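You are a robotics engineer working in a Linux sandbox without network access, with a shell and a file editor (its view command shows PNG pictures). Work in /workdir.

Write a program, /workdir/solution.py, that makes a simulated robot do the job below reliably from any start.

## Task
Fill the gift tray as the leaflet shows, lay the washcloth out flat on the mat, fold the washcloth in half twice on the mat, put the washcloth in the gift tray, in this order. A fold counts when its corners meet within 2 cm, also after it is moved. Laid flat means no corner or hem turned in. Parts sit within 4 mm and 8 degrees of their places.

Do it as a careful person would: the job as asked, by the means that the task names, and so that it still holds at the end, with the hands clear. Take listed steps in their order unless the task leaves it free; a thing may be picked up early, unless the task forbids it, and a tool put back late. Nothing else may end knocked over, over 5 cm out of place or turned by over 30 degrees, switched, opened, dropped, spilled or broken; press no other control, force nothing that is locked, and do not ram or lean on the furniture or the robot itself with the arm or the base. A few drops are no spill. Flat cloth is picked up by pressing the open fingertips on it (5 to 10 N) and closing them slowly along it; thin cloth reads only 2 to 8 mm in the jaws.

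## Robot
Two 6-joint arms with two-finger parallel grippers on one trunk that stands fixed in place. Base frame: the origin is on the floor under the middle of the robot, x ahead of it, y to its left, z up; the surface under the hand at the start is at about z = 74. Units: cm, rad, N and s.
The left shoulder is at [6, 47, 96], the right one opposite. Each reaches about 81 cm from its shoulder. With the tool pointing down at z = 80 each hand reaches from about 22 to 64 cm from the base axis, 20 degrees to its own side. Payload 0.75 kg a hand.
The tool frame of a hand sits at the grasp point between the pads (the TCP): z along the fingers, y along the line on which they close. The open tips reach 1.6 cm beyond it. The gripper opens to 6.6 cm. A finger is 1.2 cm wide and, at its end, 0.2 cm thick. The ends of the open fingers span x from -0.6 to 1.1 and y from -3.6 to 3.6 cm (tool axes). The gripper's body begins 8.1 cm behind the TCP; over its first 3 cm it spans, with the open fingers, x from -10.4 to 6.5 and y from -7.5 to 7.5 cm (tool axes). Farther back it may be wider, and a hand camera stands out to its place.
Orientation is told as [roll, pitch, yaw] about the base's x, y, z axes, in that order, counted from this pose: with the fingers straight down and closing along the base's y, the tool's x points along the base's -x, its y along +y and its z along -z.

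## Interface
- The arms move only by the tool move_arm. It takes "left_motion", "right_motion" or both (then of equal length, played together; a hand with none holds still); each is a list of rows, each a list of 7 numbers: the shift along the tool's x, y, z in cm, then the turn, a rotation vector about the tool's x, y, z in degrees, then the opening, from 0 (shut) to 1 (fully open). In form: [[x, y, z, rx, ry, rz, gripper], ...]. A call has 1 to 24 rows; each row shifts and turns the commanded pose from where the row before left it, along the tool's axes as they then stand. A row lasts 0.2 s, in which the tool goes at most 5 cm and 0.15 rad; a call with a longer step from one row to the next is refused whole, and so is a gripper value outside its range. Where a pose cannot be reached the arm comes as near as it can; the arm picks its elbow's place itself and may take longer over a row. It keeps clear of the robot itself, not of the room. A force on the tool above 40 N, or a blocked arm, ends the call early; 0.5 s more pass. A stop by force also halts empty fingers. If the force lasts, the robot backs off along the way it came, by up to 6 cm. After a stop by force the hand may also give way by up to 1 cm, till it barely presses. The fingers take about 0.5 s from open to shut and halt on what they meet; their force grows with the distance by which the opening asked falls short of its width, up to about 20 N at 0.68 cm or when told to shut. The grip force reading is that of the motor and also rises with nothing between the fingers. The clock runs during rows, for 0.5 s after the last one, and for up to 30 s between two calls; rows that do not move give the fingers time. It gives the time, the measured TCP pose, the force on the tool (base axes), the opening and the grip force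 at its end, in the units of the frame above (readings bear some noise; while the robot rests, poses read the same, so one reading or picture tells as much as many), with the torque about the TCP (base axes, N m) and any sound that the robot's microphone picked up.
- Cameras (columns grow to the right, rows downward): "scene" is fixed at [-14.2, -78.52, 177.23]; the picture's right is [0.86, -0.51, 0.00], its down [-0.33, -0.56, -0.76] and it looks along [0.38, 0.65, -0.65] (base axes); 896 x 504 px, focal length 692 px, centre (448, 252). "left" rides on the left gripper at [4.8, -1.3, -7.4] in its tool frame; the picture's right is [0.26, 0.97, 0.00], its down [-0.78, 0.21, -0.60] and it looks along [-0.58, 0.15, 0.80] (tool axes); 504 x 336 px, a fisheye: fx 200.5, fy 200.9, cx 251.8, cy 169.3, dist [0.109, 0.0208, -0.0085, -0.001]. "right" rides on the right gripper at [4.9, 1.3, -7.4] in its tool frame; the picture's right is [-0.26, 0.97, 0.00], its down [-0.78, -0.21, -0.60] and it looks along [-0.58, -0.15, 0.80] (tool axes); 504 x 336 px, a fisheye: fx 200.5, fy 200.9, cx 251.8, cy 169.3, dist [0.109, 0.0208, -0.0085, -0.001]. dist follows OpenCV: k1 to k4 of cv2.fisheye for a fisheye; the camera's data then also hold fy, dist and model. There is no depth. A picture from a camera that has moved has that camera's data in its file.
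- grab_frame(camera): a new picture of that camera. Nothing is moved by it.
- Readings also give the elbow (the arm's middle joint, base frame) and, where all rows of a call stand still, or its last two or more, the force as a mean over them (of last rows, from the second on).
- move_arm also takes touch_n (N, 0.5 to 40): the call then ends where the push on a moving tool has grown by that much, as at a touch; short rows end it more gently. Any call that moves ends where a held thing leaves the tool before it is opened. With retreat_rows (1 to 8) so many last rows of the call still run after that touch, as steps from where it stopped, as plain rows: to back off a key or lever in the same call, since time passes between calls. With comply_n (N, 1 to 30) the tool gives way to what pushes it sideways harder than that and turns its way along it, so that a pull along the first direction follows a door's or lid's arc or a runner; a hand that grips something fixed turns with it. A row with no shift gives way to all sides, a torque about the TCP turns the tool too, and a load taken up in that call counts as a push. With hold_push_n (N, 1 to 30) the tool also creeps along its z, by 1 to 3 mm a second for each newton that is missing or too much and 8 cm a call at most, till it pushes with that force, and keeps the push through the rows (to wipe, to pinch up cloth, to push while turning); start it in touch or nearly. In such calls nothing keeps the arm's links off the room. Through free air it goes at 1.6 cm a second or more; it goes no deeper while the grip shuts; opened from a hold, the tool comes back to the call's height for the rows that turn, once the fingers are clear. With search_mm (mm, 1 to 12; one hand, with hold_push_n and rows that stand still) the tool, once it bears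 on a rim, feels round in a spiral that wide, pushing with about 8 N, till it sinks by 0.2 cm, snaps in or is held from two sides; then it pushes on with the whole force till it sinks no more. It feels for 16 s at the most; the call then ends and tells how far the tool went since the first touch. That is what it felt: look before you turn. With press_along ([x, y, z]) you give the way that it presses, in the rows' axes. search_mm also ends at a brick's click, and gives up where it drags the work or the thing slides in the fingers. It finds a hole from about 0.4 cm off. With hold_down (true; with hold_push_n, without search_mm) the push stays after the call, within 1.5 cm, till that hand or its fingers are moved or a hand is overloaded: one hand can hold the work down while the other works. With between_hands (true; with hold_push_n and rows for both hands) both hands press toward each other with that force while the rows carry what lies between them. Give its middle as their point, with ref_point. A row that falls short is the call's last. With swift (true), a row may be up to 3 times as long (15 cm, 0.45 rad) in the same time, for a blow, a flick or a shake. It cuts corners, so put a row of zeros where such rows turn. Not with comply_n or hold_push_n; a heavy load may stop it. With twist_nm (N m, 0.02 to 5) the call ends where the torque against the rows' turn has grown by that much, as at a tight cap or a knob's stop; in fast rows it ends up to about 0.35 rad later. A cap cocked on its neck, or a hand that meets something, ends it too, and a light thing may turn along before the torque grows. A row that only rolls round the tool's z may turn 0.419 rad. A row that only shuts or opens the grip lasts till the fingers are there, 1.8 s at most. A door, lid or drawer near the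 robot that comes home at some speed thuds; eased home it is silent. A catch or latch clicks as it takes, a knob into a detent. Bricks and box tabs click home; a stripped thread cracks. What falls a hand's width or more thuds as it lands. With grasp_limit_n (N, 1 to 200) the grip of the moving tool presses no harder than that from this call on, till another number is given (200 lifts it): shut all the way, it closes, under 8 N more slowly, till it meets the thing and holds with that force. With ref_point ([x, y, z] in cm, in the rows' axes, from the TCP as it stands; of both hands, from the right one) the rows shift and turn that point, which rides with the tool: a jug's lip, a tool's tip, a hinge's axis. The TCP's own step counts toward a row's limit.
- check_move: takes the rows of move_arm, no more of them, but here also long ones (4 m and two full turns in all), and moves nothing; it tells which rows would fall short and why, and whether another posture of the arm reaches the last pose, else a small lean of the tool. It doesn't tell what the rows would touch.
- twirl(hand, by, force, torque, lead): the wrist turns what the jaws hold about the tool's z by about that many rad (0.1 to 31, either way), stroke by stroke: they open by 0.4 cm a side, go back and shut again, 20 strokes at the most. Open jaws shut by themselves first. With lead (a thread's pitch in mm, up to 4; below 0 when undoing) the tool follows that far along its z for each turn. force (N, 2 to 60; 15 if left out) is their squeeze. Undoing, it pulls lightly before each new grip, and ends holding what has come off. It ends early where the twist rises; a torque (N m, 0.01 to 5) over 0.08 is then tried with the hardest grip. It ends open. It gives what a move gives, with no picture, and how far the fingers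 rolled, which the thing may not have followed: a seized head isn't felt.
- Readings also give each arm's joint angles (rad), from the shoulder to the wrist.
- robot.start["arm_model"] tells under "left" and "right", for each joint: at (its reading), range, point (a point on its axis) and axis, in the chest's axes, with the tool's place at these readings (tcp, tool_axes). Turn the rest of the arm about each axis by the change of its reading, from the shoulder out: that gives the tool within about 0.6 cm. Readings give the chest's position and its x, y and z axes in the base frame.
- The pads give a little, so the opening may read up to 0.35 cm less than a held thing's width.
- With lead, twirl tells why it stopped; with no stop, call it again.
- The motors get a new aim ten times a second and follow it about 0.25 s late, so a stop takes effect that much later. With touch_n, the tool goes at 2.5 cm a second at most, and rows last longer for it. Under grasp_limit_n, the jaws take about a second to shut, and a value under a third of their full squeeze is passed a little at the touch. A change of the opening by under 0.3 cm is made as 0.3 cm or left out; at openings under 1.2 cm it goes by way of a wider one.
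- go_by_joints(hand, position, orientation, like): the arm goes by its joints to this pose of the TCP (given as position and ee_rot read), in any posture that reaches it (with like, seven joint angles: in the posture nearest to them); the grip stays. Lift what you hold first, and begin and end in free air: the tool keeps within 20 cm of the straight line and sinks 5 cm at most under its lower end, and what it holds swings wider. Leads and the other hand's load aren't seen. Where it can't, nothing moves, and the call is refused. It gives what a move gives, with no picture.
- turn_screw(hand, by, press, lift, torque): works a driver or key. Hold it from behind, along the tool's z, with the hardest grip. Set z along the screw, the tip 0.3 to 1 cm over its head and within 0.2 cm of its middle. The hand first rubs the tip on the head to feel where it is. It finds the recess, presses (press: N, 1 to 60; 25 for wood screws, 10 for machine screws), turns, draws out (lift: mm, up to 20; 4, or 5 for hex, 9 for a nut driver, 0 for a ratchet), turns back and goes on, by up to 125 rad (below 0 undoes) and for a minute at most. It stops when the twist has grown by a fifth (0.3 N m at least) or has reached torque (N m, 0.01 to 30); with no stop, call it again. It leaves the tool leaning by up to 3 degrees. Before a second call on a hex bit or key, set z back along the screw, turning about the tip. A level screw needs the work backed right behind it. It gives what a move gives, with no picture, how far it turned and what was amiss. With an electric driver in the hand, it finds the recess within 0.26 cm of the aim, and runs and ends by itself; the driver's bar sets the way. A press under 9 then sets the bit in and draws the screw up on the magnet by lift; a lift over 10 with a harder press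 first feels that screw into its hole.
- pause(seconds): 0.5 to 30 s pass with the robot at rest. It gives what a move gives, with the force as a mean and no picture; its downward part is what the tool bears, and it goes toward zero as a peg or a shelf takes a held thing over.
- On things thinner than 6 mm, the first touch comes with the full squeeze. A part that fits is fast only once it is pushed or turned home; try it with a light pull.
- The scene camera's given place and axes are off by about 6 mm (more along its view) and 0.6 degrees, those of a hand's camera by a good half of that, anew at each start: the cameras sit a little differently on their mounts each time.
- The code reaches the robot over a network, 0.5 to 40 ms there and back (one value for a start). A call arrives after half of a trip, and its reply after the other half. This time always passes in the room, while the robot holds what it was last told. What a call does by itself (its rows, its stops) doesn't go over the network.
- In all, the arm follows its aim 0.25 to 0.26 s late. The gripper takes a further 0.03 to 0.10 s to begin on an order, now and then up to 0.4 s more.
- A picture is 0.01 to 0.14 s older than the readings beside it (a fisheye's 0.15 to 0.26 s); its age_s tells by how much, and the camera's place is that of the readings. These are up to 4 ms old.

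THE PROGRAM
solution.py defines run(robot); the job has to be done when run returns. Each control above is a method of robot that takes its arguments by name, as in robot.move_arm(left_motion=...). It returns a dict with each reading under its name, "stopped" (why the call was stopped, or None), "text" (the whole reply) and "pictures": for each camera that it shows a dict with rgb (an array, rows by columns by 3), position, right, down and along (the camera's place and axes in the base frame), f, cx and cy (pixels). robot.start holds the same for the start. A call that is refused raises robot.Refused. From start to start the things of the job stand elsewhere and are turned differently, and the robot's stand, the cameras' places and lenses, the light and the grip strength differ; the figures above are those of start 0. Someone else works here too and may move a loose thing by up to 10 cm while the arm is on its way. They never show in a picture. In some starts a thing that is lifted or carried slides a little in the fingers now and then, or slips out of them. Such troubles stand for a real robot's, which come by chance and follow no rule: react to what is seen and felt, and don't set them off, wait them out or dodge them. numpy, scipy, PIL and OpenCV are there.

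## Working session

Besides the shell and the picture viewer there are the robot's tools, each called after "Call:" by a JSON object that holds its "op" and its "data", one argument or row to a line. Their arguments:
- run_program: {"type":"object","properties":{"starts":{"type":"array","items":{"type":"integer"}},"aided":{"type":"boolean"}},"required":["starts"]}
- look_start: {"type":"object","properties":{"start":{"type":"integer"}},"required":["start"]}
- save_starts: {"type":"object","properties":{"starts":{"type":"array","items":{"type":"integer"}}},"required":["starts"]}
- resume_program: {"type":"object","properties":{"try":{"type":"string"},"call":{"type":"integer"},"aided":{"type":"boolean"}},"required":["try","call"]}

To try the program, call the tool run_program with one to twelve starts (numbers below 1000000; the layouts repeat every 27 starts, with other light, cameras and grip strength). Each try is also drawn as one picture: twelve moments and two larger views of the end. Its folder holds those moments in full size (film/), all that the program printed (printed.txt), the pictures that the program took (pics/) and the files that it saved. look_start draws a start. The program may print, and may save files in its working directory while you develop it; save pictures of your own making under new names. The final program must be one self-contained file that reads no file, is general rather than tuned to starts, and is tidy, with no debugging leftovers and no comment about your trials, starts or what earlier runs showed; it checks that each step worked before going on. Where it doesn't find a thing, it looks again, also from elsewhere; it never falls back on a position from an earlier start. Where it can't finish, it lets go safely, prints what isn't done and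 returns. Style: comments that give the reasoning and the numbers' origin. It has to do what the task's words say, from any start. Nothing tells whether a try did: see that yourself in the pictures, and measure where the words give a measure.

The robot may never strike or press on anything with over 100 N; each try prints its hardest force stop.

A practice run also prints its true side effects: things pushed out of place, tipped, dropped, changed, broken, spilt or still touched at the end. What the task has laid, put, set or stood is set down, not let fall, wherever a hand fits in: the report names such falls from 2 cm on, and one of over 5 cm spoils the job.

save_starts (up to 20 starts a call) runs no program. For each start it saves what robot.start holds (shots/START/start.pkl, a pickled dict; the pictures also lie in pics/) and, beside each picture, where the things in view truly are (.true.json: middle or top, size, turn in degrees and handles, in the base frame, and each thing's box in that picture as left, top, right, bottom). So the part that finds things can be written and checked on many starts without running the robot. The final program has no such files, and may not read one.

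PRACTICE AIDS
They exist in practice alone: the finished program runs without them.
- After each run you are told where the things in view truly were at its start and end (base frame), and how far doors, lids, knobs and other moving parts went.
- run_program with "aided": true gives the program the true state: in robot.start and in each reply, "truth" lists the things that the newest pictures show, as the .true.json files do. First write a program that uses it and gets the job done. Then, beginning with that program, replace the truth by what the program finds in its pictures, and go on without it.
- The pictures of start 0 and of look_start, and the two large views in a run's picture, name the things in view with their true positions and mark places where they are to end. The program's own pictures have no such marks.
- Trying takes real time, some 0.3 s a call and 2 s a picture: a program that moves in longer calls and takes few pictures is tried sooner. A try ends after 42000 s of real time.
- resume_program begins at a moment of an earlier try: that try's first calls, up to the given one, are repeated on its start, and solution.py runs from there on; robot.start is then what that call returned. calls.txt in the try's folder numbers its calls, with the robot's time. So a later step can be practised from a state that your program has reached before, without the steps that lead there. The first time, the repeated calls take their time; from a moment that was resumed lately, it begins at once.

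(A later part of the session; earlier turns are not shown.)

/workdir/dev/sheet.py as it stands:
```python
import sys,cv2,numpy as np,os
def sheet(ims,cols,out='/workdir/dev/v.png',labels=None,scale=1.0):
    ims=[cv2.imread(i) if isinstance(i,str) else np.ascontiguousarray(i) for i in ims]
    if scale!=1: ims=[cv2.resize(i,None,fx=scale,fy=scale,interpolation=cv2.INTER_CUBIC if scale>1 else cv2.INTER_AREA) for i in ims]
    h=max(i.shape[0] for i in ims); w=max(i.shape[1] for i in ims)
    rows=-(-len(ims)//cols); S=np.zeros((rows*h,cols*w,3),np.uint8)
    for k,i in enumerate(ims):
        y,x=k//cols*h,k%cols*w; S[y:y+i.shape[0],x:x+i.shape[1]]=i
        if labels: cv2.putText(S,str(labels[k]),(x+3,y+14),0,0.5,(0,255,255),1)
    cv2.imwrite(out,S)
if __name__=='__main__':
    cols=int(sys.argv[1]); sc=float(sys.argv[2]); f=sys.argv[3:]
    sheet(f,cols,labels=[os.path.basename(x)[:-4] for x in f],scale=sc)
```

```bash
cd /workdir && cat src/a_core.py
```

```text
import itertools
import time

import cv2
import numpy as np
from scipy.optimize import least_squares

TABLE = 74.0      # height of the table top; all heights are calibrated to it
TIP = 1.6         # the fingertips reach this far beyond the TCP
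FULL_OPEN = 6.6   # widest opening of the jaws
UP = np.array([0.0, 0.0, 1.0])
DOWN_AXES = np.diag([-1.0, 1.0, -1.0])   # tool axes at roll = pitch = yaw = 0


class Trouble(Exception):
    """A step did not work; the text says which."""


# ---------------------------------------------------------------------------
# Poses (4 x 4 matrices, cm; angles named yaw or tilt are in degrees)
# ---------------------------------------------------------------------------

def rot(vector):
    return cv2.Rodrigues(np.array(vector, float))[0]


def rotvec(R):
    axis = np.array([R[2, 1] - R[1, 2], R[0, 2] - R[2, 0], R[1, 0] - R[0, 1]]) / 2
    sin, cos = np.linalg.norm(axis), (np.trace(R) - 1) / 2
    if cos < -0.9:
        return cv2.Rodrigues(np.ascontiguousarray(R))[0].ravel()
    return axis * (np.arctan2(sin, cos) / sin if sin > 1e-12 else 1.0)


def pose(position=(0, 0, 0), R=None):
    M = np.eye(4)
    M[:3, 3] = position
    if R is not None:
        M[:3, :3] = R
    return M


def spin(yaw):
    return rot(UP * np.radians(yaw))


def upright(x, y, z, yaw):
    return pose((x, y, z), spin(yaw))


def yaw_of(M):
    return bearing(M[:2, 0])


def bearing(v):
    return np.degrees(np.arctan2(v[1], v[0]))


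def heading(yaw):
    return spin(yaw)[:, 0]


def wrap(angle, period=360.0):
    return (angle + period / 2) % period - period / 2


def unit(v):
    return v / np.maximum(np.linalg.norm(v, axis=-1, keepdims=True), 1e-9)


def norm(v):
    return np.linalg.norm(v, axis=-1)


def inv(M):
    return pose(-M[:3, :3].T @ M[:3, 3], M[:3, :3].T)


def apply(M, points):
    return np.asarray(points, float) @ M[:3, :3].T + M[:3, 3]


def from_six(v):
    return pose(v[:3], rot(v[3:]))


def to_six(M):
    return np.r_[M[:3, 3], rotvec(M[:3, :3])]


def shifted(M, by):
    return pose(M[:3, 3] + by, M[:3, :3])


def raised(M, height):
    return shifted(M, UP * height)


def orthonormal(R):
    u, _, vt = np.linalg.svd(R)
    return u @ vt


def camera_pose(picture):
    axes = np.c_[picture["right"], picture["down"], picture["along"]]
    return pose(picture["position"], orthonormal(axes))


# ---------------------------------------------------------------------------
# Arms
# ---------------------------------------------------------------------------

JOINTS = [0, 1, 3, 4, 5, 6]   # the third of the seven readings is a dummy
HAND_LENGTH = 20.0            # wrist centre to TCP, from the arm model
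WRIST_REACH = 59.3            # upper arm 30.6 + forearm 30, less a bend of the elbow
# Friction and gravity leave each joint this far from its aim (rad) after a move
# up (1) or down (-1) its range. They are first values; each arm refines them.
JOINT_LAG = {1: (-0.006, 0.002, 0.0, -0.005, -0.004, -0.008), -1: (0.006, 0.022, 0.02, 0.005, 0.006, 0.008)}


class Arm:
    """Kinematics and state of one arm.

    The readings come from the motors and are off by constant joint offsets.
    `nominal` maps joints to the pose that the robot reports and is commanded
    in; `true` maps them to where the hand really is, once calibrated.
    """

    def __init__(self, name, start):
        model = start["arm_model"][name]
        chest = np.array(start["chest position"])
        self.name = name
        self.side = 1 if name == "left" else -1
        self.rest = np.array(model["at"])[JOINTS]
        self.range = np.array(model["range"])[JOINTS]
        self.points = np.array(model["point"])[JOINTS] + chest
        self.axes = unit(np.array(model["axis"])[JOINTS])
        self.home = pose(model["tcp"] + chest, orthonormal(np.array(model["tool_axes"]).T))
        self.shoulder = self.points[1]
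        self.errors = np.zeros(18)   # joint offsets, camera mount, arm base
        self.lag = {way: np.array(lag) for way, lag in JOINT_LAG.items()}
        self.opening = 1.0
        self.read(start)
        self.lose_aim()
        self.mounts = [to_six(inv(self.nominal(self.q)) @ camera_pose(start["pictures"][name]))]

    def read(self, reply):
        roll, pitch, yaw = reply[self.name + "_ee_rot"]
        R = rot([0, 0, yaw]) @ rot([0, pitch, 0]) @ rot([roll, 0, 0]) @ DOWN_AXES
        # The pose is told to 0.1 mm, the joints only to 1 mrad: refine them.
        joints = np.array(reply[self.name + "_joint angles"])[JOINTS]
        self.q = self.invert(pose(reply[self.name + "_position"], R), joints)
        self.force = np.array(reply[self.name + "_contact_force"])
        self.width = reply[self.name + "_gripper_width"]
        self.squeeze = reply[self.name + "_gripper_force"]

    def chain(self, q):
        """Tool pose and its Jacobian by the product of the joints' turns."""
        M, axes, points = np.eye(4), [], []
        for axis, point, angle in zip(self.axes, self.points, q - self.rest):
            axes.append(M[:3, :3] @ axis)
            points.append(apply(M, point))
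            R = rot(axis * angle)
            M = M @ pose(point - R @ point, R)
        M = M @ self.home
        return M, np.vstack([np.cross(axes, M[:3, 3] - np.array(points)).T, np.array(axes).T])

    def nominal(self, q):
        return self.chain(q)[0]

    def invert(self, target, q):
        """Damped Newton steps from q to the joints of a nominal pose."""
        scale = np.r_[1, 1, 1, [HAND_LENGTH] * 3]
        for _ in range(40):
            M, J = self.chain(q)
            miss = scale * np.r_[target[:3, 3] - M[:3, 3], rotvec(target[:3, :3] @ M[:3, :3].T)]
            if np.abs(miss).max() < 1e-3:
                break
            J = J * scale[:, None]
            step = np.linalg.solve(J.T @ J + 0.05 * np.eye(6), J.T @ miss)
            q = q + step / max(1.0, np.abs(step).max() / 0.4)
        return q

    def base(self, errors):
        return pose(self.shoulder) @ from_six(errors[12:]) @ pose(-self.shoulder)

    def true(self, q, errors=None):
        errors = self.errors if errors is None else errors
        return self.base(errors) @ self.nominal(q + errors[:6])

    def mount(self, errors=None):
        """True pose of the camera in the tool frame."""
        errors = self.errors if errors is None else errors
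        return from_six(errors[6:12]) @ self.told_mount()

    def told_mount(self):
        return from_six(np.mean(self.mounts, axis=0))

    @property
    def tool(self):
        return self.true(self.q)

    def solve(self, target, reach=WRIST_REACH):
        """Joints (elbow up, wrist unflipped) for a true pose, or None."""
        target = inv(self.base(self.errors)) @ target
        wrist = target[:3, 3] - HAND_LENGTH * target[:3, 2] - self.shoulder
        if norm(wrist) > reach:
            return None
        azimuth = np.radians(bearing(wrist))
        q = np.array([azimuth * self.axes[0, 2], 0.3, 1.4, 0.0, 1.2, 0.0])
        sideways = self.nominal(q)[:3, :2].T @ target[:3, 0]
        q[5] = np.arctan2(sideways[1], sideways[0]) * np.sign(self.axes[5] @ self.home[:3, 2])
        q = self.invert(target, q)
        if norm(to_six(inv(self.nominal(q)) @ target)) > 0.02:
            return None
        q = q - self.errors[:6]
        q[5] = wrap(q[5], 2 * np.pi)
        inside = (q > self.range[:, 0] + 0.05) & (q < self.range[:, 1] - 0.05)
        # A nearly straight wrist would make the forearm spin: keep it bent.
        return q if inside.all() and q[4] > 0.15 and abs(q[3]) < 1.4 else None

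    def azimuth(self, point):
        return bearing(np.asarray(point)[:2] - self.shoulder[:2])

    def hand(self, point, yaw, tilt=0.0, lean=None, held=(0, 0, 0)):
        """Tool pose with its point `held` at a place: fingers down and the camera
        looking along yaw, then tilted so that the fingers point toward the
        direction lean (away from the shoulder, if none is given)."""
        lean = self.azimuth(point) if lean is None else lean
        R = rot(np.radians(tilt) * heading(lean - 90)) @ spin(yaw) @ DOWN_AXES
        return pose(np.array(point) - R @ held, R)

    def reaching(self, point, yaw, tilt=0.0, lean=None, held=(0, 0, 0)):
        """As `hand`, tilted further where the arm would otherwise fall short."""
        for more in np.arange(tilt, 70, 2):
            M = self.hand(point, yaw, more, lean, held)
            if norm(M[:3, 3] - HAND_LENGTH * M[:3, 2] - self.shoulder) < WRIST_REACH - 2:
                break
        return M

    def lose_aim(self):
        """Rows count from the robot's aim, which is unknown at first and after a
        stop or a push. The next long free move shows it again."""
        self.aim, self.lost_aim = self.q - (self.lag[1] + self.lag[-1]) / 2, True

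    def aim_for(self, q, q_from):
        """The aim that friction turns into the joints q, coming from q_from."""
        ways = [q - q_from > 0.002, q - q_from < -0.002]
        return q - np.select(ways, [self.lag[1], self.lag[-1]], self.q - self.aim)

    def learn(self, turned):
        """After a free move, joints that slid show their lag, or else the aim."""
        slid = np.abs(turned) > 0.03
        surplus = (self.q - self.aim - np.where(turned > 0, self.lag[1], self.lag[-1])) * slid
        if self.lost_aim or np.abs(surplus).max() > 0.04:
            self.aim, self.lost_aim = self.aim + surplus, slid.sum() < 5
        else:
            for way in self.lag:
                self.lag[way] += 0.25 * surplus * (np.sign(turned) == way)


def eased(count):
    """Shares of a path after each of so many rows, slower at both ends."""
    middle = np.arange(count) + 0.5
    steps = np.minimum(1.0, np.minimum(middle, count - middle) / 1.5)
    return np.cumsum(steps) / steps.sum()


class Body:
    """Both arms: motion, grip and pictures."""

    def __init__(self, robot):
        self.robot = robot
        self.left, self.right = self.arms = [Arm(name, robot.start) for name in ("left", "right")]
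        self.moved = False
        self.table_colour = {}

    def call(self, control, **arguments):
        try:
            reply = getattr(self.robot, control)(**arguments)
        except self.robot.Refused as refusal:
            raise Trouble(f"{control} was refused: {refusal}") from None
        for arm in self.arms:
            arm.read(reply)
        self.moved = control != "pause"
        return reply

    def pause(self, seconds=0.5):
        self.call("pause", seconds=seconds)

    @staticmethod
    def line(arm, start, end, count):
        """Rows for a straight way of the TCP. The orientation follows the
        joints, so that the wrist turns the way that its range allows."""
        first, last = arm.nominal(start), arm.nominal(end)
        rows, before = [], first
        for share in eased(count):
            M = arm.nominal(start + share * (end - start))
            M[:3, 3] = first[:3, 3] + share * (last[:3, 3] - first[:3, 3])
            rows.append(to_six(inv(before) @ M))
            before = M
        return np.array(rows)

    def play(self, aims, speed=20.0, openings=None, **options):
        """Runs the arms together through their lists of aims; False if stopped."""
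        rows = {arm: [] for arm in aims}
        for leg in range(len(next(iter(aims.values())))):
            for count in itertools.count(1):
                lines = [self.line(arm, ([arm.aim] + way)[leg], way[leg], count) for arm, way in aims.items()]
                steps = np.vstack(lines)
                # A row lasts 0.2 s and may turn by 0.15 rad.
                if norm(steps[:, :3]).max() <= speed * 0.2 and norm(steps[:, 3:]).max() <= 0.145:
                    break
            for arm, steps in zip(aims, lines):
                rows[arm].extend(steps)
        for arm, way in aims.items():
            if openings and arm in openings:
                arm.opening = float(np.clip(openings[arm] / FULL_OPEN, 0, 1))
            rows[arm] = [[*map(float, row[:3]), *map(float, np.degrees(row[3:])), arm.opening]
                         for row in rows[arm]]
            arm.aim = way[-1]
        for first in range(0, len(rows[arm]), 24):
            motions = {arm.name + "_motion": rows[arm][first:first + 24] for arm in aims}
            reply = self.call("move_arm", **motions, **options)
            if reply["stopped"] or "out of reach" in reply["text"]:
                for arm in aims:
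                    arm.lose_aim()
                return False
        return True

    def move_both(self, paths, speed=20.0, openings=None, free=True, **options):
        """Moves hands through lists of true poses; False if stopped on the way.
        `free` says that nothing but a light load acts on the hands at the end."""
        aims, last_start = {}, {}
        for arm, path in paths.items():
            joints = [arm.solve(M, WRIST_REACH + 0.7) for M in path]
            if any(q is None for q in joints):
                raise Trouble(f"the {arm.name} hand cannot reach {path[-1][:3, 3].round()}")
            aims[arm] = [arm.aim_for(q, before) for q, before in zip(joints, [arm.q] + joints)]
            last_start[arm] = ([arm.q] + joints)[-2]
        arrived = self.play(aims, speed, openings, **options)
        if arrived and free:
            for arm in paths:
                arm.learn(arm.q - last_start[arm])
        return arrived

    def move(self, arm, *path, speed=20.0, opening=None, **options):
        return self.move_both({arm: path}, speed, None if opening is None else {arm: opening}, **options)

    def creep(self, arm, target, point=(0, 0, 0), within=0.12, tries=3):
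        """Corrects a pose in free air till a point of the tool is where the target
        has it. Every move scatters by about 1 mm, so less is a matter of luck."""
        def miss():
            return norm((apply(arm.tool, point) - apply(target, point)) * (1, 1, 0.5))

        for _ in range(tries):
            if miss() < within:
                break
            self.move(arm, target, speed=5.0)
        return miss()

    def push(self, arm, force, rows, opening=None, **options):
        """Presses straight down with a force for so many rows; then, if an
        opening is given, the jaws go to it while the push lasts."""
        motion = [[0.0] * 6 + [arm.opening]] * rows
        if opening is not None:
            arm.opening = opening / FULL_OPEN
            motion += [[0.0] * 6 + [arm.opening]] * 2
        reply = self.call("move_arm", **{arm.name + "_motion": motion}, hold_push_n=force,
                          press_along=(-arm.tool[2, :3]).tolist(), **options)
        arm.lose_aim()
        return reply

    def grip(self, arms, opening, limit=200):
        """Sets the jaws of one or two hands; the second row lets them settle."""
        arms = arms if isinstance(arms, (list, tuple)) else [arms]
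        for arm in arms:
            arm.opening = float(np.clip(opening / FULL_OPEN, 0, 1))
        motions = {arm.name + "_motion": [[0.0] * 6 + [arm.opening]] * 2 for arm in arms}
        self.call("move_arm", **motions, grasp_limit_n=limit)

    def look(self, arm):
        """A picture from a hand, with the calibrated pose of its camera."""
        if self.moved:
            self.pause()   # pictures are 0.26 s old, and the arm trails by as much
        picture = self.robot.grab_frame(camera=arm.name)["pictures"][arm.name]
        told = camera_pose(picture)
        if len(arm.mounts) < 6:
            arm.mounts.append(to_six(inv(arm.nominal(arm.q)) @ told))
        arm.q = arm.invert(told @ inv(arm.told_mount()), arm.q)
        view = View(picture, arm.tool @ arm.mount(), arm)
        if arm.name not in self.table_colour:
            self.table_colour[arm.name] = view.find_table_colour()
        view.balance(self.table_colour[arm.name])
        return view
```

```bash
cd /workdir && cat src/b_view.py
```

```text
# ---------------------------------------------------------------------------
# Pictures
# ---------------------------------------------------------------------------

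def finger_solids(width, margin=0.0):
    """Convex hulls of both fingers in the tool frame, as half spaces
    (normal, offset): a taper and the knuckle, fitted to their outlines."""
    solids = []
    for side in (1, -1):
        gap = width / 2
        taper = [[0, -side, 0, -gap], [0, 0, 1, TIP], [1, 0, 0.11, 1.4], [-1, 0, 0.13, 0.65],
                 [0, side, 0.38, gap + 0.86], [0, 0, -1, 7]]
        knuckle = [[0, -side, 0, -gap - 0.5], [0, side, 0, gap + 3.9], [0, 0, 1, -3.0],
                   [1, 0, -0.28, 2.97], [-1, 0, 0, 2.2], [0, 0, -1, 9]]
        solids += [np.array(solid, float) + [0, 0, 0, margin] for solid in (taper, knuckle)]
    return solids


def entry(origin, directions, solid):
    """How far rays go till they enter a convex solid (inf where they miss it)."""
    rate = directions @ solid[:, :3].T
    t = (solid[:, 3] - solid[:, :3] @ origin) / np.where(np.abs(rate) < 1e-9, 1e-9, rate)
    near, far = np.where(rate < 0, t, 0).max(-1), np.where(rate >= 0, t, np.inf).min(-1)
    return np.where(near < far, near, np.inf)


def sample(image, pixels):
    """Bilinear values at an array of (column, row); zero outside the image."""
    flat = np.float32(pixels).reshape(-1, 2)
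    padded = np.pad(flat, ((0, -len(flat) % 1024 + 1024), (0, 0))).reshape(-1, 1024, 2)
    values = cv2.remap(np.float32(image), padded, None, cv2.INTER_LINEAR)
    return values.reshape(-1, *image.shape[2:])[:len(flat)].reshape(pixels.shape[:-1] + image.shape[2:])


def disc(radius):
    return cv2.getStructuringElement(cv2.MORPH_ELLIPSE, (2 * radius + 1,) * 2)


class View:
    """One picture of a hand's fisheye camera and where it was taken from."""

    def __init__(self, picture, camera, arm):
        self.rgb = np.float32(picture["rgb"])
        self.focal = np.array([picture["f"], picture["fy"]])
        self.centre = np.array([picture["cx"], picture["cy"]])
        self.bend = np.r_[picture["dist"][::-1], 1.0]
        self.camera, self.arm, self.q, self.tool = camera, arm, arm.q.copy(), arm.tool
        rows, columns = self.rgb.shape[:2]
        self.pixels = np.stack(np.meshgrid(np.arange(columns), np.arange(rows)), -1)
        # Usable pixels: inside the lens circle, above the gripper's rail (which
        # crosses the lowest 45 rows) and clear of the fingers.
        coarse = self.pixels[::2, ::2]
        mount = arm.mount()
        directions = self.own_rays(coarse) @ mount[:3, :3].T
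        fingers = np.any([np.isfinite(entry(mount[:3, 3], directions, solid))
                          for solid in finger_solids(arm.width, 0.08)], axis=0)
        self.fingers = cv2.resize(np.uint8(fingers), (columns, rows), interpolation=cv2.INTER_NEAREST) > 0
        self.lens = (norm(self.pixels - self.centre) < 245) & (self.pixels[..., 1] < rows - 45)
        self.clear = self.lens & ~self.fingers

    @property
    def eye(self):
        return self.camera[:3, 3]

    def own_rays(self, pixels):
        flat = (np.asarray(pixels, float) - self.centre) / self.focal
        bent = angle = np.maximum(norm(flat), 1e-9)
        for _ in range(10):
            angle = bent / np.polyval(self.bend, np.minimum(angle, 1.4) ** 2)
        return np.concatenate([flat * (np.sin(angle) / bent)[..., None], np.cos(angle)[..., None]], -1)

    def rays(self, pixels):
        return self.own_rays(pixels) @ self.camera[:3, :3].T

    def project(self, points):
        local = apply(inv(self.camera), points)
        off_axis = np.maximum(norm(local[..., :2]), 1e-9)
        angle = np.arctan2(off_axis, local[..., 2])
        bent = angle * np.polyval(self.bend, np.minimum(angle, 1.4) ** 2)
        return self.centre + self.focal * local[..., :2] * (bent / off_axis)[..., None]

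    def on_level(self, pixels, z):
        """Where the pixels' rays meet the height z (far off if they never do)."""
        rays = self.rays(pixels)
        return self.eye + rays * ((z - self.eye[2]) / np.minimum(rays[..., 2], -1e-3))[..., None]

    def at(self, image, points):
        return sample(image, self.project(points))

    def find_table_colour(self):
        """The table is the commonest bright hue within the arms' reach."""
        floor = self.on_level(self.pixels, TABLE)
        near = self.clear & (np.abs(floor[..., 0] - 42) < 22) & (np.abs(floor[..., 1]) < 60)
        colours = cv2.blur(self.rgb, (5, 5))[near] + 1
        colours = colours[colours[:, 1] > 1.04 * colours[:, 0]]
        greenness = colours[:, 1] ** 2 / (colours[:, 0] * colours[:, 2])
        return np.median(colours[greenness > np.percentile(greenness, 90) ** 0.7], axis=0)

    def balance(self, table_colour):
        """Takes out the camera's cast: logs of red/green, blue/green and green,
        each relative to the table's, so that the table is (0, 0, 0)."""
        self.smooth = cv2.GaussianBlur(self.rgb, (0, 0), 0.8)
        logs = np.log((self.smooth + 2) / (table_colour + 2))
        self.red, self.blue, self.light = logs[..., 0] - logs[..., 1], logs[..., 2] - logs[..., 1], logs[..., 1]

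    def mask(self, kind):
        return COLOURS[kind](self.red, self.blue, self.light) & self.clear


# The things' colours in the units of View.balance, from pictures in all lights.
COLOURS = {
    "table": lambda r, b, v: (r + b < 0.14) & (np.abs(r - b) < 0.16) & (v > -0.75),
    "mat": lambda r, b, v: (b > 0.12) & (b - r > 0.03) & (v < -0.2),
    "cloth": lambda r, b, v: (r > 0.45) & (b > -0.16) & (b < 0.15) & (v > -1.3),
}


# ---------------------------------------------------------------------------
# Fitting shapes to the edges in pictures
# ---------------------------------------------------------------------------

def polyline(corners, spacing=0.25, closed=True):
    """Points along a polygon, each with its tangent, clear of the corners."""
    corners = np.array(corners, float)
    ends = np.roll(corners, -1, axis=0) if closed else corners[1:]
    parts = []
    for a, b in zip(corners, ends):
        count = max(2, int(norm(b - a) / spacing))
        shares = (np.arange(count) + 0.75) / (count + 0.5)
        parts.append(np.c_[a + shares[:, None] * (b - a), np.tile(unit(b - a), (count, 1))])
    return np.vstack(parts)


def rectangle(x, y, length, width, z):
    """Corners, anticlockwise from above."""
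    return np.array([[x + i * length / 2, y + j * width / 2, z] for i, j in ((-1, -1), (1, -1), (1, 1), (-1, 1))])


def find_edges(view, M, edges, image, reach, kind="step", least=3.0):
    """Looks across model edges for the image's own. Returns the model points
    that found one, with its pixel and normal.

    kind: "step" is any change of colour, "drop" a fall from an edge's left to
    its right, "ridge" a thin bright line.
    """
    pixels = view.project(apply(M, edges[:, :3]))
    along = unit(view.project(apply(M, edges[:, :3] + 0.02 * edges[:, 3:6])) - pixels)
    across = np.c_[-along[:, 1], along[:, 0]]
    offsets = np.arange(-np.ceil(reach) - 2, np.ceil(reach) + 2.1, 0.5)
    grid = pixels[:, None] + across[:, None] * offsets[:, None]
    profile = sum(sample(image, grid + k * along[:, None]) for k in (-1, 0, 1)) / 3
    clear = sample(view.clear, grid) > 0.99
    clear = clear[:, :-8] & clear[:, 4:-4] & clear[:, 8:]
    if kind == "ridge":
        score = profile[:, 4:-4] - np.maximum(profile[:, :-8], profile[:, 8:])
    else:
        score = profile[:, 2:-6] - profile[:, 6:-2]
        score = norm(score) if kind == "step" else score
    offsets = offsets[4:-4]
    peaks = (score[:, 1:-1] >= score[:, :-2]) & (score[:, 1:-1] > score[:, 2:]) & clear[:, 1:-1]
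    # A near edge counts for more than a far one of the same strength.
    ranking = np.where(peaks, score[:, 1:-1] * np.exp(-(offsets[1:-1] / reach) ** 2), 0)
    best, rows = ranking.argmax(1) + 1, np.arange(len(edges))
    a, b, c = (score[rows, best + k] for k in (-1, 0, 1))
    found = (ranking.max(1, initial=0) > 0) & (b > least)
    offset = offsets[best] + 0.25 * (a - c) / np.minimum(a - 2 * b + c, -1e-6)
    return edges[found, :3], (pixels + across * offset[:, None])[found], across[found]


def fit_edges(sightings, M, prior, spread, scale):
    """Robust Gauss-Newton fit of the pose M to (view, offset, points, pixels,
    normals) sightings, held to a prior pose by the spreads of its six
    coordinates. Returns the pose, the misses in pixels and the information."""
    def misses(pose_):
        return np.concatenate([((view.project(apply(offset @ pose_, points)) - pixels) * normals).sum(1)
                               for view, offset, points, pixels, normals in sightings])

    stiffness = np.diag(1 / np.square(spread))
    for _ in range(4):
        miss = misses(M)
        J = np.array([(misses(M @ from_six(step)) - miss) / 1e-4 for step in np.eye(6) * 1e-4]).T
        # Neighbouring points share their errors, so each counts as good to 1 px at best.
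        weights = 1 / (1 + (miss / scale) ** 2) ** 2 / max(1.0, scale) ** 2
        information = (J.T * weights) @ J + stiffness
        M = M @ from_six(-np.linalg.solve(information, (J.T * weights) @ miss + stiffness @ to_six(inv(prior) @ M)))
    return M, misses(M), information


# ---------------------------------------------------------------------------
# The mat as a calibration target
# ---------------------------------------------------------------------------

MAT_HALF, MAT_TOP, MAT_PITCH = 19.0, TABLE + 0.2, 3.8   # 38 cm square, ruled in 9 x 9 cells
MAT_OUTLINE = polyline(rectangle(0, 0, 2 * MAT_HALF, 2 * MAT_HALF, 0), 0.5)
MAT_GRID = np.vstack([polyline(np.array([[k, -4.5, 0], [k, 4.5, 0]])[:, order] * MAT_PITCH, 0.5, False)
                      for k in np.arange(-4.5, 5) for order in ([0, 1, 2], [1, 0, 2])])


def mat_guesses(view):
    """Poses of the mat from its colour, best first. An uncalibrated camera may be
    turned by 6 degrees about any axis, so such turns are tried as well."""
    votes = np.float32(view.mask("mat")) - view.mask("table")
    xs, ys = np.arange(-10.0, 100.0), np.arange(-70.0, 60.0)
    plane = np.stack([*np.meshgrid(xs, ys, indexing="ij"), np.full((len(xs), len(ys)), MAT_TOP)], -1)
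    guesses = []
    for angles in itertools.product(np.radians([-5, 0, 5]), repeat=3):
        turn = pose(view.eye) @ pose(R=rot(angles)) @ pose(-view.eye)
        seen = view.at(votes, apply(turn, plane))
        inner, outer = (cv2.boxFilter(seen, -1, (n, n), normalize=False) for n in (38, 46))
        score = 2 * inner - outer
        i, j = np.unravel_index(score.argmax(), score.shape)
        guesses.append((score[i, j], turn @ pose((xs[i] - 0.5, ys[j] - 0.5, MAT_TOP))))
    return [M for _, M in sorted(guesses, key=lambda guess: -guess[0])]


def fit_mat(view, guess):
    """Pose of the mat by its outline and then its ruled lines; None if they don't fit."""
    mat, table = (cv2.GaussianBlur(np.float32(view.mask(kind)), (0, 0), 2) for kind in ("mat", "table"))
    border = (mat - table) * (cv2.dilate(mat, disc(4)) > 0.5) * (cv2.dilate(table, disc(4)) > 0.5)
    grey, spread, M = view.smooth.mean(2), np.r_[[3.0] * 3, [0.1] * 3], guess
    for reach in (16, 10, 6, 3):
        found = find_edges(view, M, MAT_OUTLINE, np.clip(border, -0.7, 0.7), reach, "drop", 0.45)
        M = fit_edges([(view, np.eye(4), *found)], M, guess, spread, reach / 3)[0]
    for reach in (6, 4, 3, 2, 1.5):
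        grid = MAT_GRID[view.at(cv2.dilate(mat, disc(2)), apply(M, MAT_GRID[:, :3])) > 0.5]
        if len(grid) < 200:
            return None
        found = find_edges(view, M, grid, grey, reach, "ridge", 1.5)
        M, miss, information = fit_edges([(view, np.eye(4), *found)], M, guess, spread, reach / 4)
    # Lines that don't fit agree by chance at a seventh of their points. They repeat,
    # so a fit that is one cell off shows only at the outline, half a cell each way.
    inside, outside = (apply(M, MAT_OUTLINE[:, :3] * share) for share in (0.88, 1.12))
    spills = (view.at(table, inside) > 0.7).sum() + (view.at(mat, outside) > 0.7).sum()
    if (np.abs(miss) < 0.4).sum() < max(150, 0.3 * len(grid)) or spills > 25:
        return None
    return M, information


# How far an arm's errors may be from zero (rad and cm): the joint offsets, the
# camera's mount and the arm's base, after the figures given for the robot.
ERROR_SPREAD = np.r_[0.03, 0.02, 0.03, 0.08, 0.04, 0.04, [0.25] * 3, [0.005] * 3, [0.25] * 3, [0.006] * 3]


def adjust(arms, sightings, mat):
    """Fits both arms' errors and the mat's place to all sightings of the mat.
    Returns the place, and each sighting's miss in standard deviations."""
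    def unpack(x):
        return upright(x[0], x[1], MAT_TOP, x[2]), dict(zip(arms, x[3:].reshape(2, -1) * ERROR_SPREAD))

    def misses(x):
        place, errors = unpack(x)
        parts = [weight @ to_six(inv(arm.true(q, errors[arm]) @ arm.mount(errors[arm]) @ seen) @ place)
                 for arm, q, seen, weight in sightings]
        return np.concatenate(parts + [x[3:], [x[2] / 5]])

    start = np.concatenate([mat[:2, 3], [yaw_of(mat)]] + [arm.errors / ERROR_SPREAD for arm in arms])
    fit = least_squares(misses, start, method="lm", xtol=1e-4, ftol=1e-4)
    mat, errors = unpack(fit.x)
    for arm in arms:
        arm.errors = errors[arm]
    return mat, norm(fit.fun[:6 * len(sightings)].reshape(-1, 6))


def sight_mat(view, mat):
    """A sighting of the mat for `adjust`, or None."""
    for guess in itertools.chain([] if mat is None else [mat], mat_guesses(view)[:6]):
        fit = fit_mat(view, guess)
        if fit is not None:
            # Half a millimetre and a twentieth of a degree are left unexplained by the model.
            noise = np.linalg.inv(fit[1]) + np.diag(np.r_[[0.04] * 3, [0.001] * 3] ** 2)
            return view.arm, view.q, inv(view.camera) @ fit[0], np.linalg.cholesky(np.linalg.inv(noise)).T
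    return None


def calibrate(body):
    """Looks at the mat from varied postures; returns its pose and the pictures."""
    # (x, distance to the side, z, yaw toward the middle, tilt, lean sideways):
    # between them they move every joint. The hands stay 30 cm apart. The last
    # three serve only where glare or things on the mat spoilt earlier pictures.
    postures = [(30, 22, 106, 15, 15, 0), (27, 16, 92, 40, 5, 20), (42, 16, 91, 110, 30, -15),
                (44, 30, 100, 130, 0, 0), (34, 32, 102, 70, 10, -15), (30, 26, 104, 20, 20, 10),
                (38, 17, 98, 60, 20, 0), (28, 18, 98, -10, 10, -10), (44, 18, 100, 150, 15, 10)]
    sightings, views, mat = [], [], None
    for x, aside, z, yaw, tilt, lean in postures:
        middle = 0.0 if mat is None else np.clip(mat[1, 3], -12, 12)
        paths = {}
        for arm in body.arms:
            M = arm.reaching((x, middle + arm.side * aside, z), -arm.side * yaw, tilt)
            roll = rot(np.radians(arm.side * lean) * heading(arm.azimuth(M[:3, 3])))
            paths[arm] = [pose(M[:3, 3], roll @ M[:3, :3])]
        body.move_both(paths)
        for arm in body.arms:
            views.append(body.look(arm))
            sighting = sight_mat(views[-1], mat)
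            if sighting is not None:
                sightings.append(sighting)
                mat, misses = adjust(body.arms, sightings, views[-1].camera @ sighting[2] if mat is None else mat)
                if misses.max() > 8:
                    del sightings[misses.argmax()]
                    mat, _ = adjust(body.arms, sightings, mat)
        fewest = min(sum(sighting[0] is arm for sighting in sightings) for arm in body.arms)
        if fewest >= 6:
            break
    if fewest < 3:
        raise Trouble("the mat was not seen well enough to calibrate the arms")
    for view in views:
        view.tool = view.arm.true(view.q)
        view.camera = view.tool @ view.arm.mount()
    return mat, views
```

```bash
cd /workdir && cat dev/log.py dev/xc.py dev/e4.py dev/rd.py dev/mock.py
```

```text
# ---- development only: logging wrapper ----
import pickle, traceback
np.set_printoptions(precision=2, suppress=True, linewidth=200)
class Logged:
    def __init__(s, robot):
        s.r = robot; s.start = robot.start; s.Refused = robot.Refused; s.log = [('start', {}, robot.start)]
        s.truth = {a['name'] + ('_goal' if 'top' in a and a['name'] == 'gift tray' else ''): a for a in robot.start.get('truth') or []}
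        s.time = 0; s.n = 0
    def __getattr__(s, name):
        f = getattr(s.r, name)
        def g(**k):
            r = f(**k); s.n += 1; s.log.append((name, k, r)); s.time = r.get('time', s.time)
            for a in r.get('truth') or []:
                s.truth[a['name'] + ('_goal' if 'top' in a and a['name'] == 'gift tray' else '')] = a
            if r.get('stopped'): s.note('say', text='STOP ' + str(r['stopped']))
            if 'out of reach' in r['text']: s.note('say', text='SHORT ' + str([l for l in r['text'].split(chr(10)) if 'out of reach' in l]))
            return r
        return g
    def note(s, tag, **k): s.log.append(('note', dict(tag=tag, n=s.n, time=s.time, **k), {}))
    def save(s): pickle.dump(s.log, open('log.pkl', 'wb'))
LOG = None
_look = Body.look
def _logged_look(self, arm):
    v = _look(self, arm)
    LOG.note('view', arm=arm.name, q=v.q, errors=arm.errors.copy(), mounts=list(arm.mounts), width=arm.width, camera=v.camera, tool=v.tool, colour=self.table_colour[arm.name])
    return v
Body.look = _logged_look
def say(*a): LOG.note('say', text=' '.join(map(str, a)))
def logged(main):
    def run(robot):
        global LOG
        LOG = Logged(robot); t0 = time.time()
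        try: main(LOG)
        except Exception as e: LOG.note('say', text=traceback.format_exc()); print('EXC', repr(e))
        finally:
            LOG.save(); print('sim', LOG.time, 'real', round(time.time() - t0), 'cpu', round(time.process_time()))
    return run
def TP(name):
    a = LOG.truth[name]; return upright(*a['centre'], a.get('yaw', 0))
# ---- shared aided helpers ----
TIPS = np.array([0.4, 0, TIP])
LAYOUT = {(37.8,-21.3):0,(40.0,-38.2):1,(42.8,-43.3):2,(38.8,-28.6):3,(55.7,-30.6):4,(45.0,-24.3):5,(36.4,-34.5):6,(44.0,-43.5):7,(47.2,-35.2):8,(44.5,-37.8):9,(44.6,-36.6):10,(34.9,-35.0):11,(55.2,-41.1):12,(52.0,-37.7):13,(40.7,-28.6):14,(43.8,-26.4):15,(46.8,-44.6):16,(45.4,-29.7):17,(37.3,-45.2):18,(37.4,-45.6):19,(45.6,-44.9):20,(45.2,-51.8):21,(45.4,-45.3):22,(44.0,-23.1):23,(54.1,-34.1):24,(39.1,-32.8):25,(44.0,-46.5):26}
def layout():
    c = LOG.truth['gift tray']['centre'][:2]
    return LAYOUT[min(LAYOUT, key=lambda k: norm(np.array(k) - c))]
def near(yaw, to, period=180): return to + wrap(yaw - to, period)
def viewing(arm, point, distance, yaw, tilt=0.0, ahead=8.0):
    point = np.array(point, float)
    for t in range(int(tilt), 80, 3):
        M = arm.hand(point, yaw, t)
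        d = M[:3, :3] @ np.array([-np.sin(np.radians(ahead)), 0, np.cos(np.radians(ahead))])
        M[:3, 3] = point - distance * d - M[:3, :3] @ arm.mount()[:3, 3]
        if arm.solve(M) is not None: return M
    raise Trouble('no view')
def start_aided(robot):
    global G, MAT
    b = Body(robot); MAT, views = calibrate(b)
    LOG.note('cal', mat=MAT, errors={a.name: a.errors for a in b.arms}, mounts={a.name: a.mounts for a in b.arms})
    G = MAT @ inv(upright(*LOG.truth['mat']['top'], 0))
    return b
def scene(b, tag, show=True):
    if b.moved: b.pause()
    b.robot.grab_frame(camera='scene'); w = LOG.truth['washcloth']; LOG.note('scene', name=tag)
    C = apply(G, w['own_corners'])
    if show: say(tag, (C - MAT[:3, 3]).round(1).tolist(), w['lies_open'])
    return C
def pinch(b, arm, point, yaw, opening, force=6, z=0.6):
    point = np.array([point[0], point[1], MAT_TOP + z])
    M = arm.reaching(point, yaw, 0, near(yaw, arm.azimuth(point)), TIPS)
    b.move(arm, raised(M, 7), opening=opening)
    b.move(arm, raised(M, 0.8), speed=12); b.creep(arm, raised(M, 0.8), TIPS, 0.3, 1)
    b.push(arm, force, 7); p = apply(arm.tool, TIPS); f = arm.force.copy()
    b.push(arm, force, 1, 0, grasp_limit_n=200)
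    say('pinch', arm.name, 'off', p - point, 'F', f, 'then', apply(arm.tool, TIPS) - point, arm.force, 'w', arm.width, arm.squeeze)
    return M
def overview(b, centre, tag):
    L, R = b.arms
    b.move_both({a: [viewing(a, centre + [0, a.side * 6, 0], 38, a.azimuth(centre), 22)] for a in b.arms}, openings={L: 6.6, R: 6.6})
    b.look(L); b.look(R)
    return scene(b, tag)
def main(robot):
    b = start_aided(robot); L, R = b.arms; lay = layout()
    var = {1: 0, 2: 1, 13: 2, 16: 3, 18: 4, 20: 5, 22: 6, 26: 7, 4: 8, 24: 9}[lay]; say('variant', var)
    mx, my = MAT[:2, 3]; cx = min(mx, max(mx - 3, 39.4))
    centre = apply(G, LOG.truth['washcloth']['centre'])
    b.move_both({L: [viewing(L, centre, 30, L.azimuth(centre))], R: [R.reaching((32, -28, 105), 60, 20)]}); b.look(L)
    C = scene(b, 'heap'); k = 1 + int(norm(C[2] - centre) > norm(C[1] - centre) + 2)
    out = unit((C[k] - centre) * [1, 1, 0]); az = L.azimuth(C[k])
    yaw = near(bearing(out) + (90 if var % 2 else 0), az)
    say('corner', k, 'out', bearing(out), 'yaw', yaw)
    M = pinch(b, L, C[k] - out * (1.5 if var % 2 else 2.0), yaw, 4.5)
    b.move(L, raised(M, 3), speed=8); b.look(L)
    top = np.array([30, 17, 116.5]); hy = near(yaw, -50, 360)
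    b.move(L, L.reaching(M[:3, 3] + UP * 32, yaw, 10), L.hand(top, hy, 0, held=TIPS), speed=15)
    b.move(R, viewing(R, top - UP * 24, 40, R.azimuth(top), 48, 15))
    b.pause(1.0); b.look(L); b.look(R); C = scene(b, 'hang', False); grip = apply(L.tool, TIPS)
    say('hang in tool', apply(inv(L.tool @ pose(TIPS)), np.roll(C, -k, axis=0)).round(1).tolist(), 'w', L.width)
    j = max((k + 1) % 4, (k + 3) % 4, key=lambda i: norm((C[i] - grip)[:2]))
    to_r = R.azimuth(top) + 180
    hy += wrap(to_r - bearing(C[j] - grip)); hy = L.azimuth(top) + np.clip(wrap(hy - L.azimuth(top)), -165, 165)
    b.move(L, L.hand(top, hy, 0, held=TIPS)); b.pause(1.5); b.look(L); b.look(R); C = scene(b, 'turned', False); grip = apply(L.tool, TIPS)
    say('turned', hy, (np.roll(C, -k, axis=0) - grip).round(1).tolist())
    other = C[(2 * k - j) % 4]; psi = bearing(grip - C[j]); psi = R.azimuth(C[j]) + np.clip(wrap(psi - R.azimuth(C[j])), -25, 25)
    side = heading(psi + 90); gap = (other - C[j]) @ side
    shift = -np.sign(gap) * max(0, 2.0 - abs(gap) / 2)
    P = C[j] + heading(psi) * 2.2 + side * shift - UP * 0.3
    for tilt in range(60, 20, -3):
        T = R.hand(P, psi, tilt, psi, TIPS); pre = shifted(T, -7 * heading(psi))
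        if R.solve(T) is not None and R.solve(pre) is not None: break
    b.move(R, pre, opening=4.0); b.look(R); b.move(R, T, speed=8); b.look(R); b.look(L); b.grip(R, 0); b.look(R)
    d = norm(apply(R.tool, TIPS) - apply(L.tool, TIPS)); C = scene(b, 'second', False)
    say('second tilt', tilt, 'gap', gap, 'w', R.width, 'd', d, 'corner in tool', apply(inv(R.tool @ pose(TIPS)), C[j]), 'miss', (R.tool - T)[:3, 3])
    d = min(d, 26.5)
    lyaw = near(-90, hy) if True else 0
    # the side of L's jaws that the taken edge leaves from has to face the right hand
    def sheet(x, y, h, dd=d):
        return {a: a.reaching((x, y + a.side * dd / 2, MAT_TOP + h), yw, min(25, h), None, TIPS) for a, yw in ((L, lyaw), (R, 90))}
    def go(pts, speed): S = [sheet(*p) for p in pts]; return b.move_both({a: [s[a] for s in S] for a in b.arms}, speed)
    go([(34, 0, 40, d - 2), (cx + 8, my, 34)], 15); b.pause(1.0); b.look(L); b.look(R); scene(b, 'sheet'); say('w', L.width, R.width, L.force, R.force)
    go([(cx + 17, my, 30.5)], 10); b.pause(0.8)
    go([(cx + 14, my, 26), (cx - 10, my, 3.5), (cx - 13.2, my, 1.0)], 12); scene(b, 'laid'); b.look(L); b.look(R)
    b.grip([L, R], 2.5); go([(cx - 14.5, my, 3, d + 2), (cx - 15, my, 12, d + 6)], 10)
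    mid = np.array([cx, my, MAT_TOP]); C = overview(b, mid, 'flat')
    if LOG.truth['washcloth']['lies_open'] < 0.85: return
    # ---- fold 1
    c, w, across = [(1.5, 4.5, 0), (3, 3, 0), (0.5, 4, 0), (2.5, 4, 1), (1.0, 6, 0)][var % 5]
    mid = C.mean(0); idx = {(int(np.sign(p[0] - mid[0])), int(np.sign(p[1] - mid[1]))): i for i, p in enumerate(C)}
    paths = {}
    for a in b.arms:
        far, nr = C[idx[1, a.side]], C[idx[-1, a.side]]
        of, on = unit((far - mid) * [1, 1, 0]), unit((nr - mid) * [1, 1, 0])
        yaw = near(bearing(of) + (0 if across else 90), a.azimuth(far))
        if across and norm((far - a.shoulder)[:2]) > 56: yaw = near(bearing(of) + 45 * -a.side, a.azimuth(far))
        M = pinch(b, a, far - of * c, yaw, w); b.move(a, raised(M, 1.5), speed=8); b.look(a)
        reach = c if across else c + w / 2
        p0, p1 = far - of * c, nr - on * reach; p0[2] = p1[2] = MAT_TOP
        paths[a] = [a.reaching(p0 + s * (p1 - p0) + UP * h, yaw - a.side * 90 * min(1, s * 1.2), 0, None, TIPS) for s, h in ((0.15, 6), (0.35, 10.5), (0.55, 12), (0.8, 8), (1, 3), (1, 1.3))]
    scene(b, 'picked')
    b.move_both(paths, 12); scene(b, 'over'); b.look(L); b.look(R); say('w', L.width, R.width)
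    b.grip([L, R], 3); b.move_both({a: [shifted(a.tool, [-1, a.side, 2.5]), shifted(a.tool, [-1, a.side, 10])] for a in b.arms}, 10)
    C = overview(b, mid - [7, 0, 0], 'fold1'); say('gaps', [norm(C[idx[1, s]] - C[idx[-1, s]]).round(1) for s in (1, -1)])
    # ---- fold 2
    a = L if my > -5 else R
    c, w, along = [(1.0, 5, 7), (1.0, 5, 4.5), (2.0, 6, 6), (0.5, 4, 6)][var % 4]
    e0 = (C[idx[1, a.side]] + C[idx[-1, a.side]]) / 2; e1 = (C[idx[1, -a.side]] + C[idx[-1, -a.side]]) / 2
    u = unit((e1 - e0) * [1, 1, 0]); v = np.cross(u, UP) * -a.side
    p0, p1 = e0 + u * c + v * along, e1 - u * (c + w / 2) + v * along; p0[2] = p1[2] = MAT_TOP
    yaw = near(bearing(u) + 90, 0)
    o = R if a is L else L; b.move(o, o.reaching((30, o.side * 35, 100), -o.side * 60, 20))
    M = pinch(b, a, p0, yaw, w, 7, 1.0); b.move(a, raised(M, 2), speed=8); b.look(a)
    b.move(a, *[a.reaching(p0 + s * (p1 - p0) + UP * h, yaw, 0, None, TIPS) for s, h in ((0.15, 6), (0.35, 10.5), (0.55, 12))], speed=12); scene(b, 'mid2'); b.look(o)
    b.move(a, *[a.reaching(p0 + s * (p1 - p0) + UP * h, yaw, 0, None, TIPS) for s, h in ((0.8, 8.5), (1, 4), (1, 2.2))], speed=12); scene(b, 'over2'); b.look(a)
    b.grip(a, 3.5); b.move(a, shifted(a.tool, u + UP * 2.5), shifted(a.tool, u + UP * 10), speed=10)
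    mid = e1 - u * 7 + v * 7.5; C = overview(b, mid, 'fold2'); say('spread', max(norm(p - q) for p in C for q in C))
    # ---- carry
    b.move(L, L.reaching((30, 35, 100), -60, 20))
    if var % 3 == 0: out = unit(u - v); p = C.mean(0) - out * 2.0
    elif var % 3 == 1: out = -v; p = C.mean(0) - u * 4 + v * 1.5
    else: out = -u; p = (e0 + e1) / 2 + u * 2.0 + v * 7.5
    yaw = near(bearing(out) + 90, R.azimuth(p))
    M = pinch(b, R, p, yaw, 6, 8, 1.6); b.move(R, raised(M, 2), speed=8); b.look(R); p[2] = MAT_TOP
    def at(s, h): return R.reaching(p + out * s + UP * h, yaw, 0, None, TIPS)
    b.move(R, at(-8, 10), at(-12, 24), speed=12); scene(b, 'lifted'); b.look(L)
    b.move(R, at(-16, 19), at(-3, 5), at(-2, 1.5), speed=10); b.grip(R, 5); b.move(R, at(-1, 12), speed=10)
    C = overview(b, mid, 'carried'); say('spread', max(norm(p - q) for p in C for q in C))
run = logged(main)
import sys,pickle,glob; sys.path.insert(0,'/workdir/dev')
import os
SRC=sorted(glob.glob('/workdir/src/[a-y]_*.py'))
exec(''.join(open(f).read() for f in SRC))
from sheet import sheet
np.set_printoptions(precision=2,suppress=True,linewidth=200)
def rd(run): return pickle.load(open(f'/workdir/runs/{run}/log.pkl','rb'))
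def calls(log): return [e for e in log if e[0] not in ('note','start')]
def tdict(tr): return {a['name']+('_goal' if 'top' in a and a['name']=='gift tray' else ''):a for a in tr or []}
def views(log, final=True):
    """Views of a log; calibration pictures get the final calibration"""
    st=log[0][2]; arms={h:Arm(h,st) for h in ('left','right')}; out=[]; tr=tdict(st.get('truth'))
    cal=[k for n,k,r in log if n=='note' and k['tag']=='cal']
    for n,k,r in log:
        if r.get('truth'): tr={**tr,**tdict(r['truth'])}
        if n=='grab_frame': pic=r['pictures'][k['camera']]
        if n=='note' and k['tag']=='view':
            a=arms[k['arm']]; a.q=k['q']; a.errors=k['errors']; a.mounts=k['mounts']; a.width=k['width']
            if final and cal and k['n']<=cal[0]['n']: a.errors=cal[0]['errors'][a.name]; a.mounts=cal[0]['mounts'][a.name]
            v=View(pic,a.tool@a.mount(),a); v.balance(k['colour']); v.truth=tr; v.n=k['n']; v.width=a.width; out.append(v)
    return out
def bgr(v): return np.uint8(v.rgb[:,:,::-1]).copy()
def TPv(v,name): a=v.truth[name]; return upright(*a['centre'],a.get('yaw',0))
def rectify(v,F,xr,yr,res,z=0):
    X,Y=np.meshgrid(np.arange(xr[0],xr[1],res),np.arange(yr[1],yr[0],-res))
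    uv=v.project(apply(F,np.stack([X,Y,np.full_like(X,z)],-1))).astype(np.float32)
    return cv2.remap(bgr(v),uv[...,0],uv[...,1],cv2.INTER_CUBIC)
def says(run, grep=''):
    for n,k,r in rd(run):
        if n=='note' and k['tag']=='say' and grep in k['text']: print(f"[{k['n']} t{k['time']:.0f}]",k['text'])
def shots(log):
    """(call number, camera, picture, scene tag)"""
    out=[]; n=0
    for i,(nm,k,r) in enumerate(log):
        if nm in('note','start'): continue
        n+=1
        if nm=='grab_frame':
            nx=log[i+1][1] if i+1<len(log) else {}
            out.append((n,k['camera'],r['pictures'][k['camera']],nx.get('name','')))
    return out
def crop(p,P,half=130):
    C=inv(camera_pose(p)); c=apply(C,P); u=np.array([p['cx'],p['cy']])+p['f']*c[:2]/c[2]; h=int(half*140/c[2])
    im=cv2.getRectSubPix(np.ascontiguousarray(p['rgb'][:,:,::-1]),(3*h,2*h),tuple(map(float,u))); return cv2.resize(im,(504,336),interpolation=cv2.INTER_CUBIC)
def film(run,lo=0,hi=9999,cams=('scene','left','right'),cols=5,scale=0.75,P=(40,0,85),half=130,out='/workdir/dev/v.png',show=True):
    S=[s for s in shots(rd(run)) if lo<=s[0]<=hi and s[1] in cams]
    ims=[crop(p,P,half) if c=='scene' else p['rgb'][:,:,::-1] for n,c,p,t in S]; lab=[f'{run[-2:]} {n} {c[0]} {t}' for n,c,p,t in S]
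    if show: sheet(ims,cols,labels=lab,scale=scale,out=out)
    return ims,lab
"""Kinematics-only stand-in for the robot: catches exceptions and reach problems offline."""
import sys; sys.path.insert(0,'/workdir/dev')
import numpy as np
from mont import load; from truth import truth
from scipy.spatial.transform import Rotation as Rot
class Mock:
    class Refused(Exception): pass
    def __init__(s,S,n):
        s.S=S; s.start=dict(load(n%27)); t=truth(n); s.tr=[dict(a,name=k.replace('_goal','')) for k,a in t.items()]; s.start['truth']=s.tr
        s.arms={h:S.Arm(h,s.start) for h in ('left','right')}; s.cmd={h:a.nominal(a.q) for h,a in s.arms.items()}; s.t=0; s.w={h:6.6 for h in s.arms}; s.hook=None; s.held={}
    def reply(s):
        r=dict(stopped=None,text='',time=s.t,truth=s.tr,pictures={})
        for h,a in s.arms.items():
            M=a.nominal(a.q); r[h+'_position']=M[:3,3].tolist(); r[h+'_ee_rot']=Rot.from_matrix(M[:3,:3]@s.S.DOWN_AXES).as_euler('xyz').tolist()
            r[h+'_joint angles']=np.insert(a.q,2,0).tolist(); r[h+'_contact_force']=[0,0,0]; r[h+'_gripper_width']=max(s.w[h],s.held.get(h,0.4)); r[h+'_gripper_force']=10
        return r
    def move_arm(s,left_motion=None,right_motion=None,**k):
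        for h,rows in (('left',left_motion),('right',right_motion)):
            if rows is None: continue
            assert 1<=len(rows)<=24; a=s.arms[h]; n=len(rows)
            for r in rows:
                assert np.linalg.norm(r[:3])<=5 and np.linalg.norm(np.radians(r[3:6]))<=0.15 or np.allclose(r[3:5],0),r
                s.cmd[h]=s.cmd[h]@s.S.from_six(np.r_[r[:3],np.radians(r[3:6])]); a.q=a.invert(s.cmd[h],a.q); s.w[h]=r[6]*6.6
                e=np.linalg.norm(s.S.to_six(s.S.inv(a.nominal(a.q))@s.cmd[h]))
                if e>0.1 or (a.q<a.range[:,0]).any() or (a.q>a.range[:,1]).any() or abs(a.q[3])>1.5 or a.q[4]<0.12: print('   !!',h,s.cmd[h][:3,3].round(),'e',round(e,2),a.q.round(2))
        s.t+=0.2*n+0.5; return s.reply()
    def pause(s,seconds): s.t+=seconds+0.5; return s.reply()
    def grab_frame(s,camera):
        if s.hook: s.hook(s)
        return dict(stopped=None,text='',truth=s.tr,pictures={})
```

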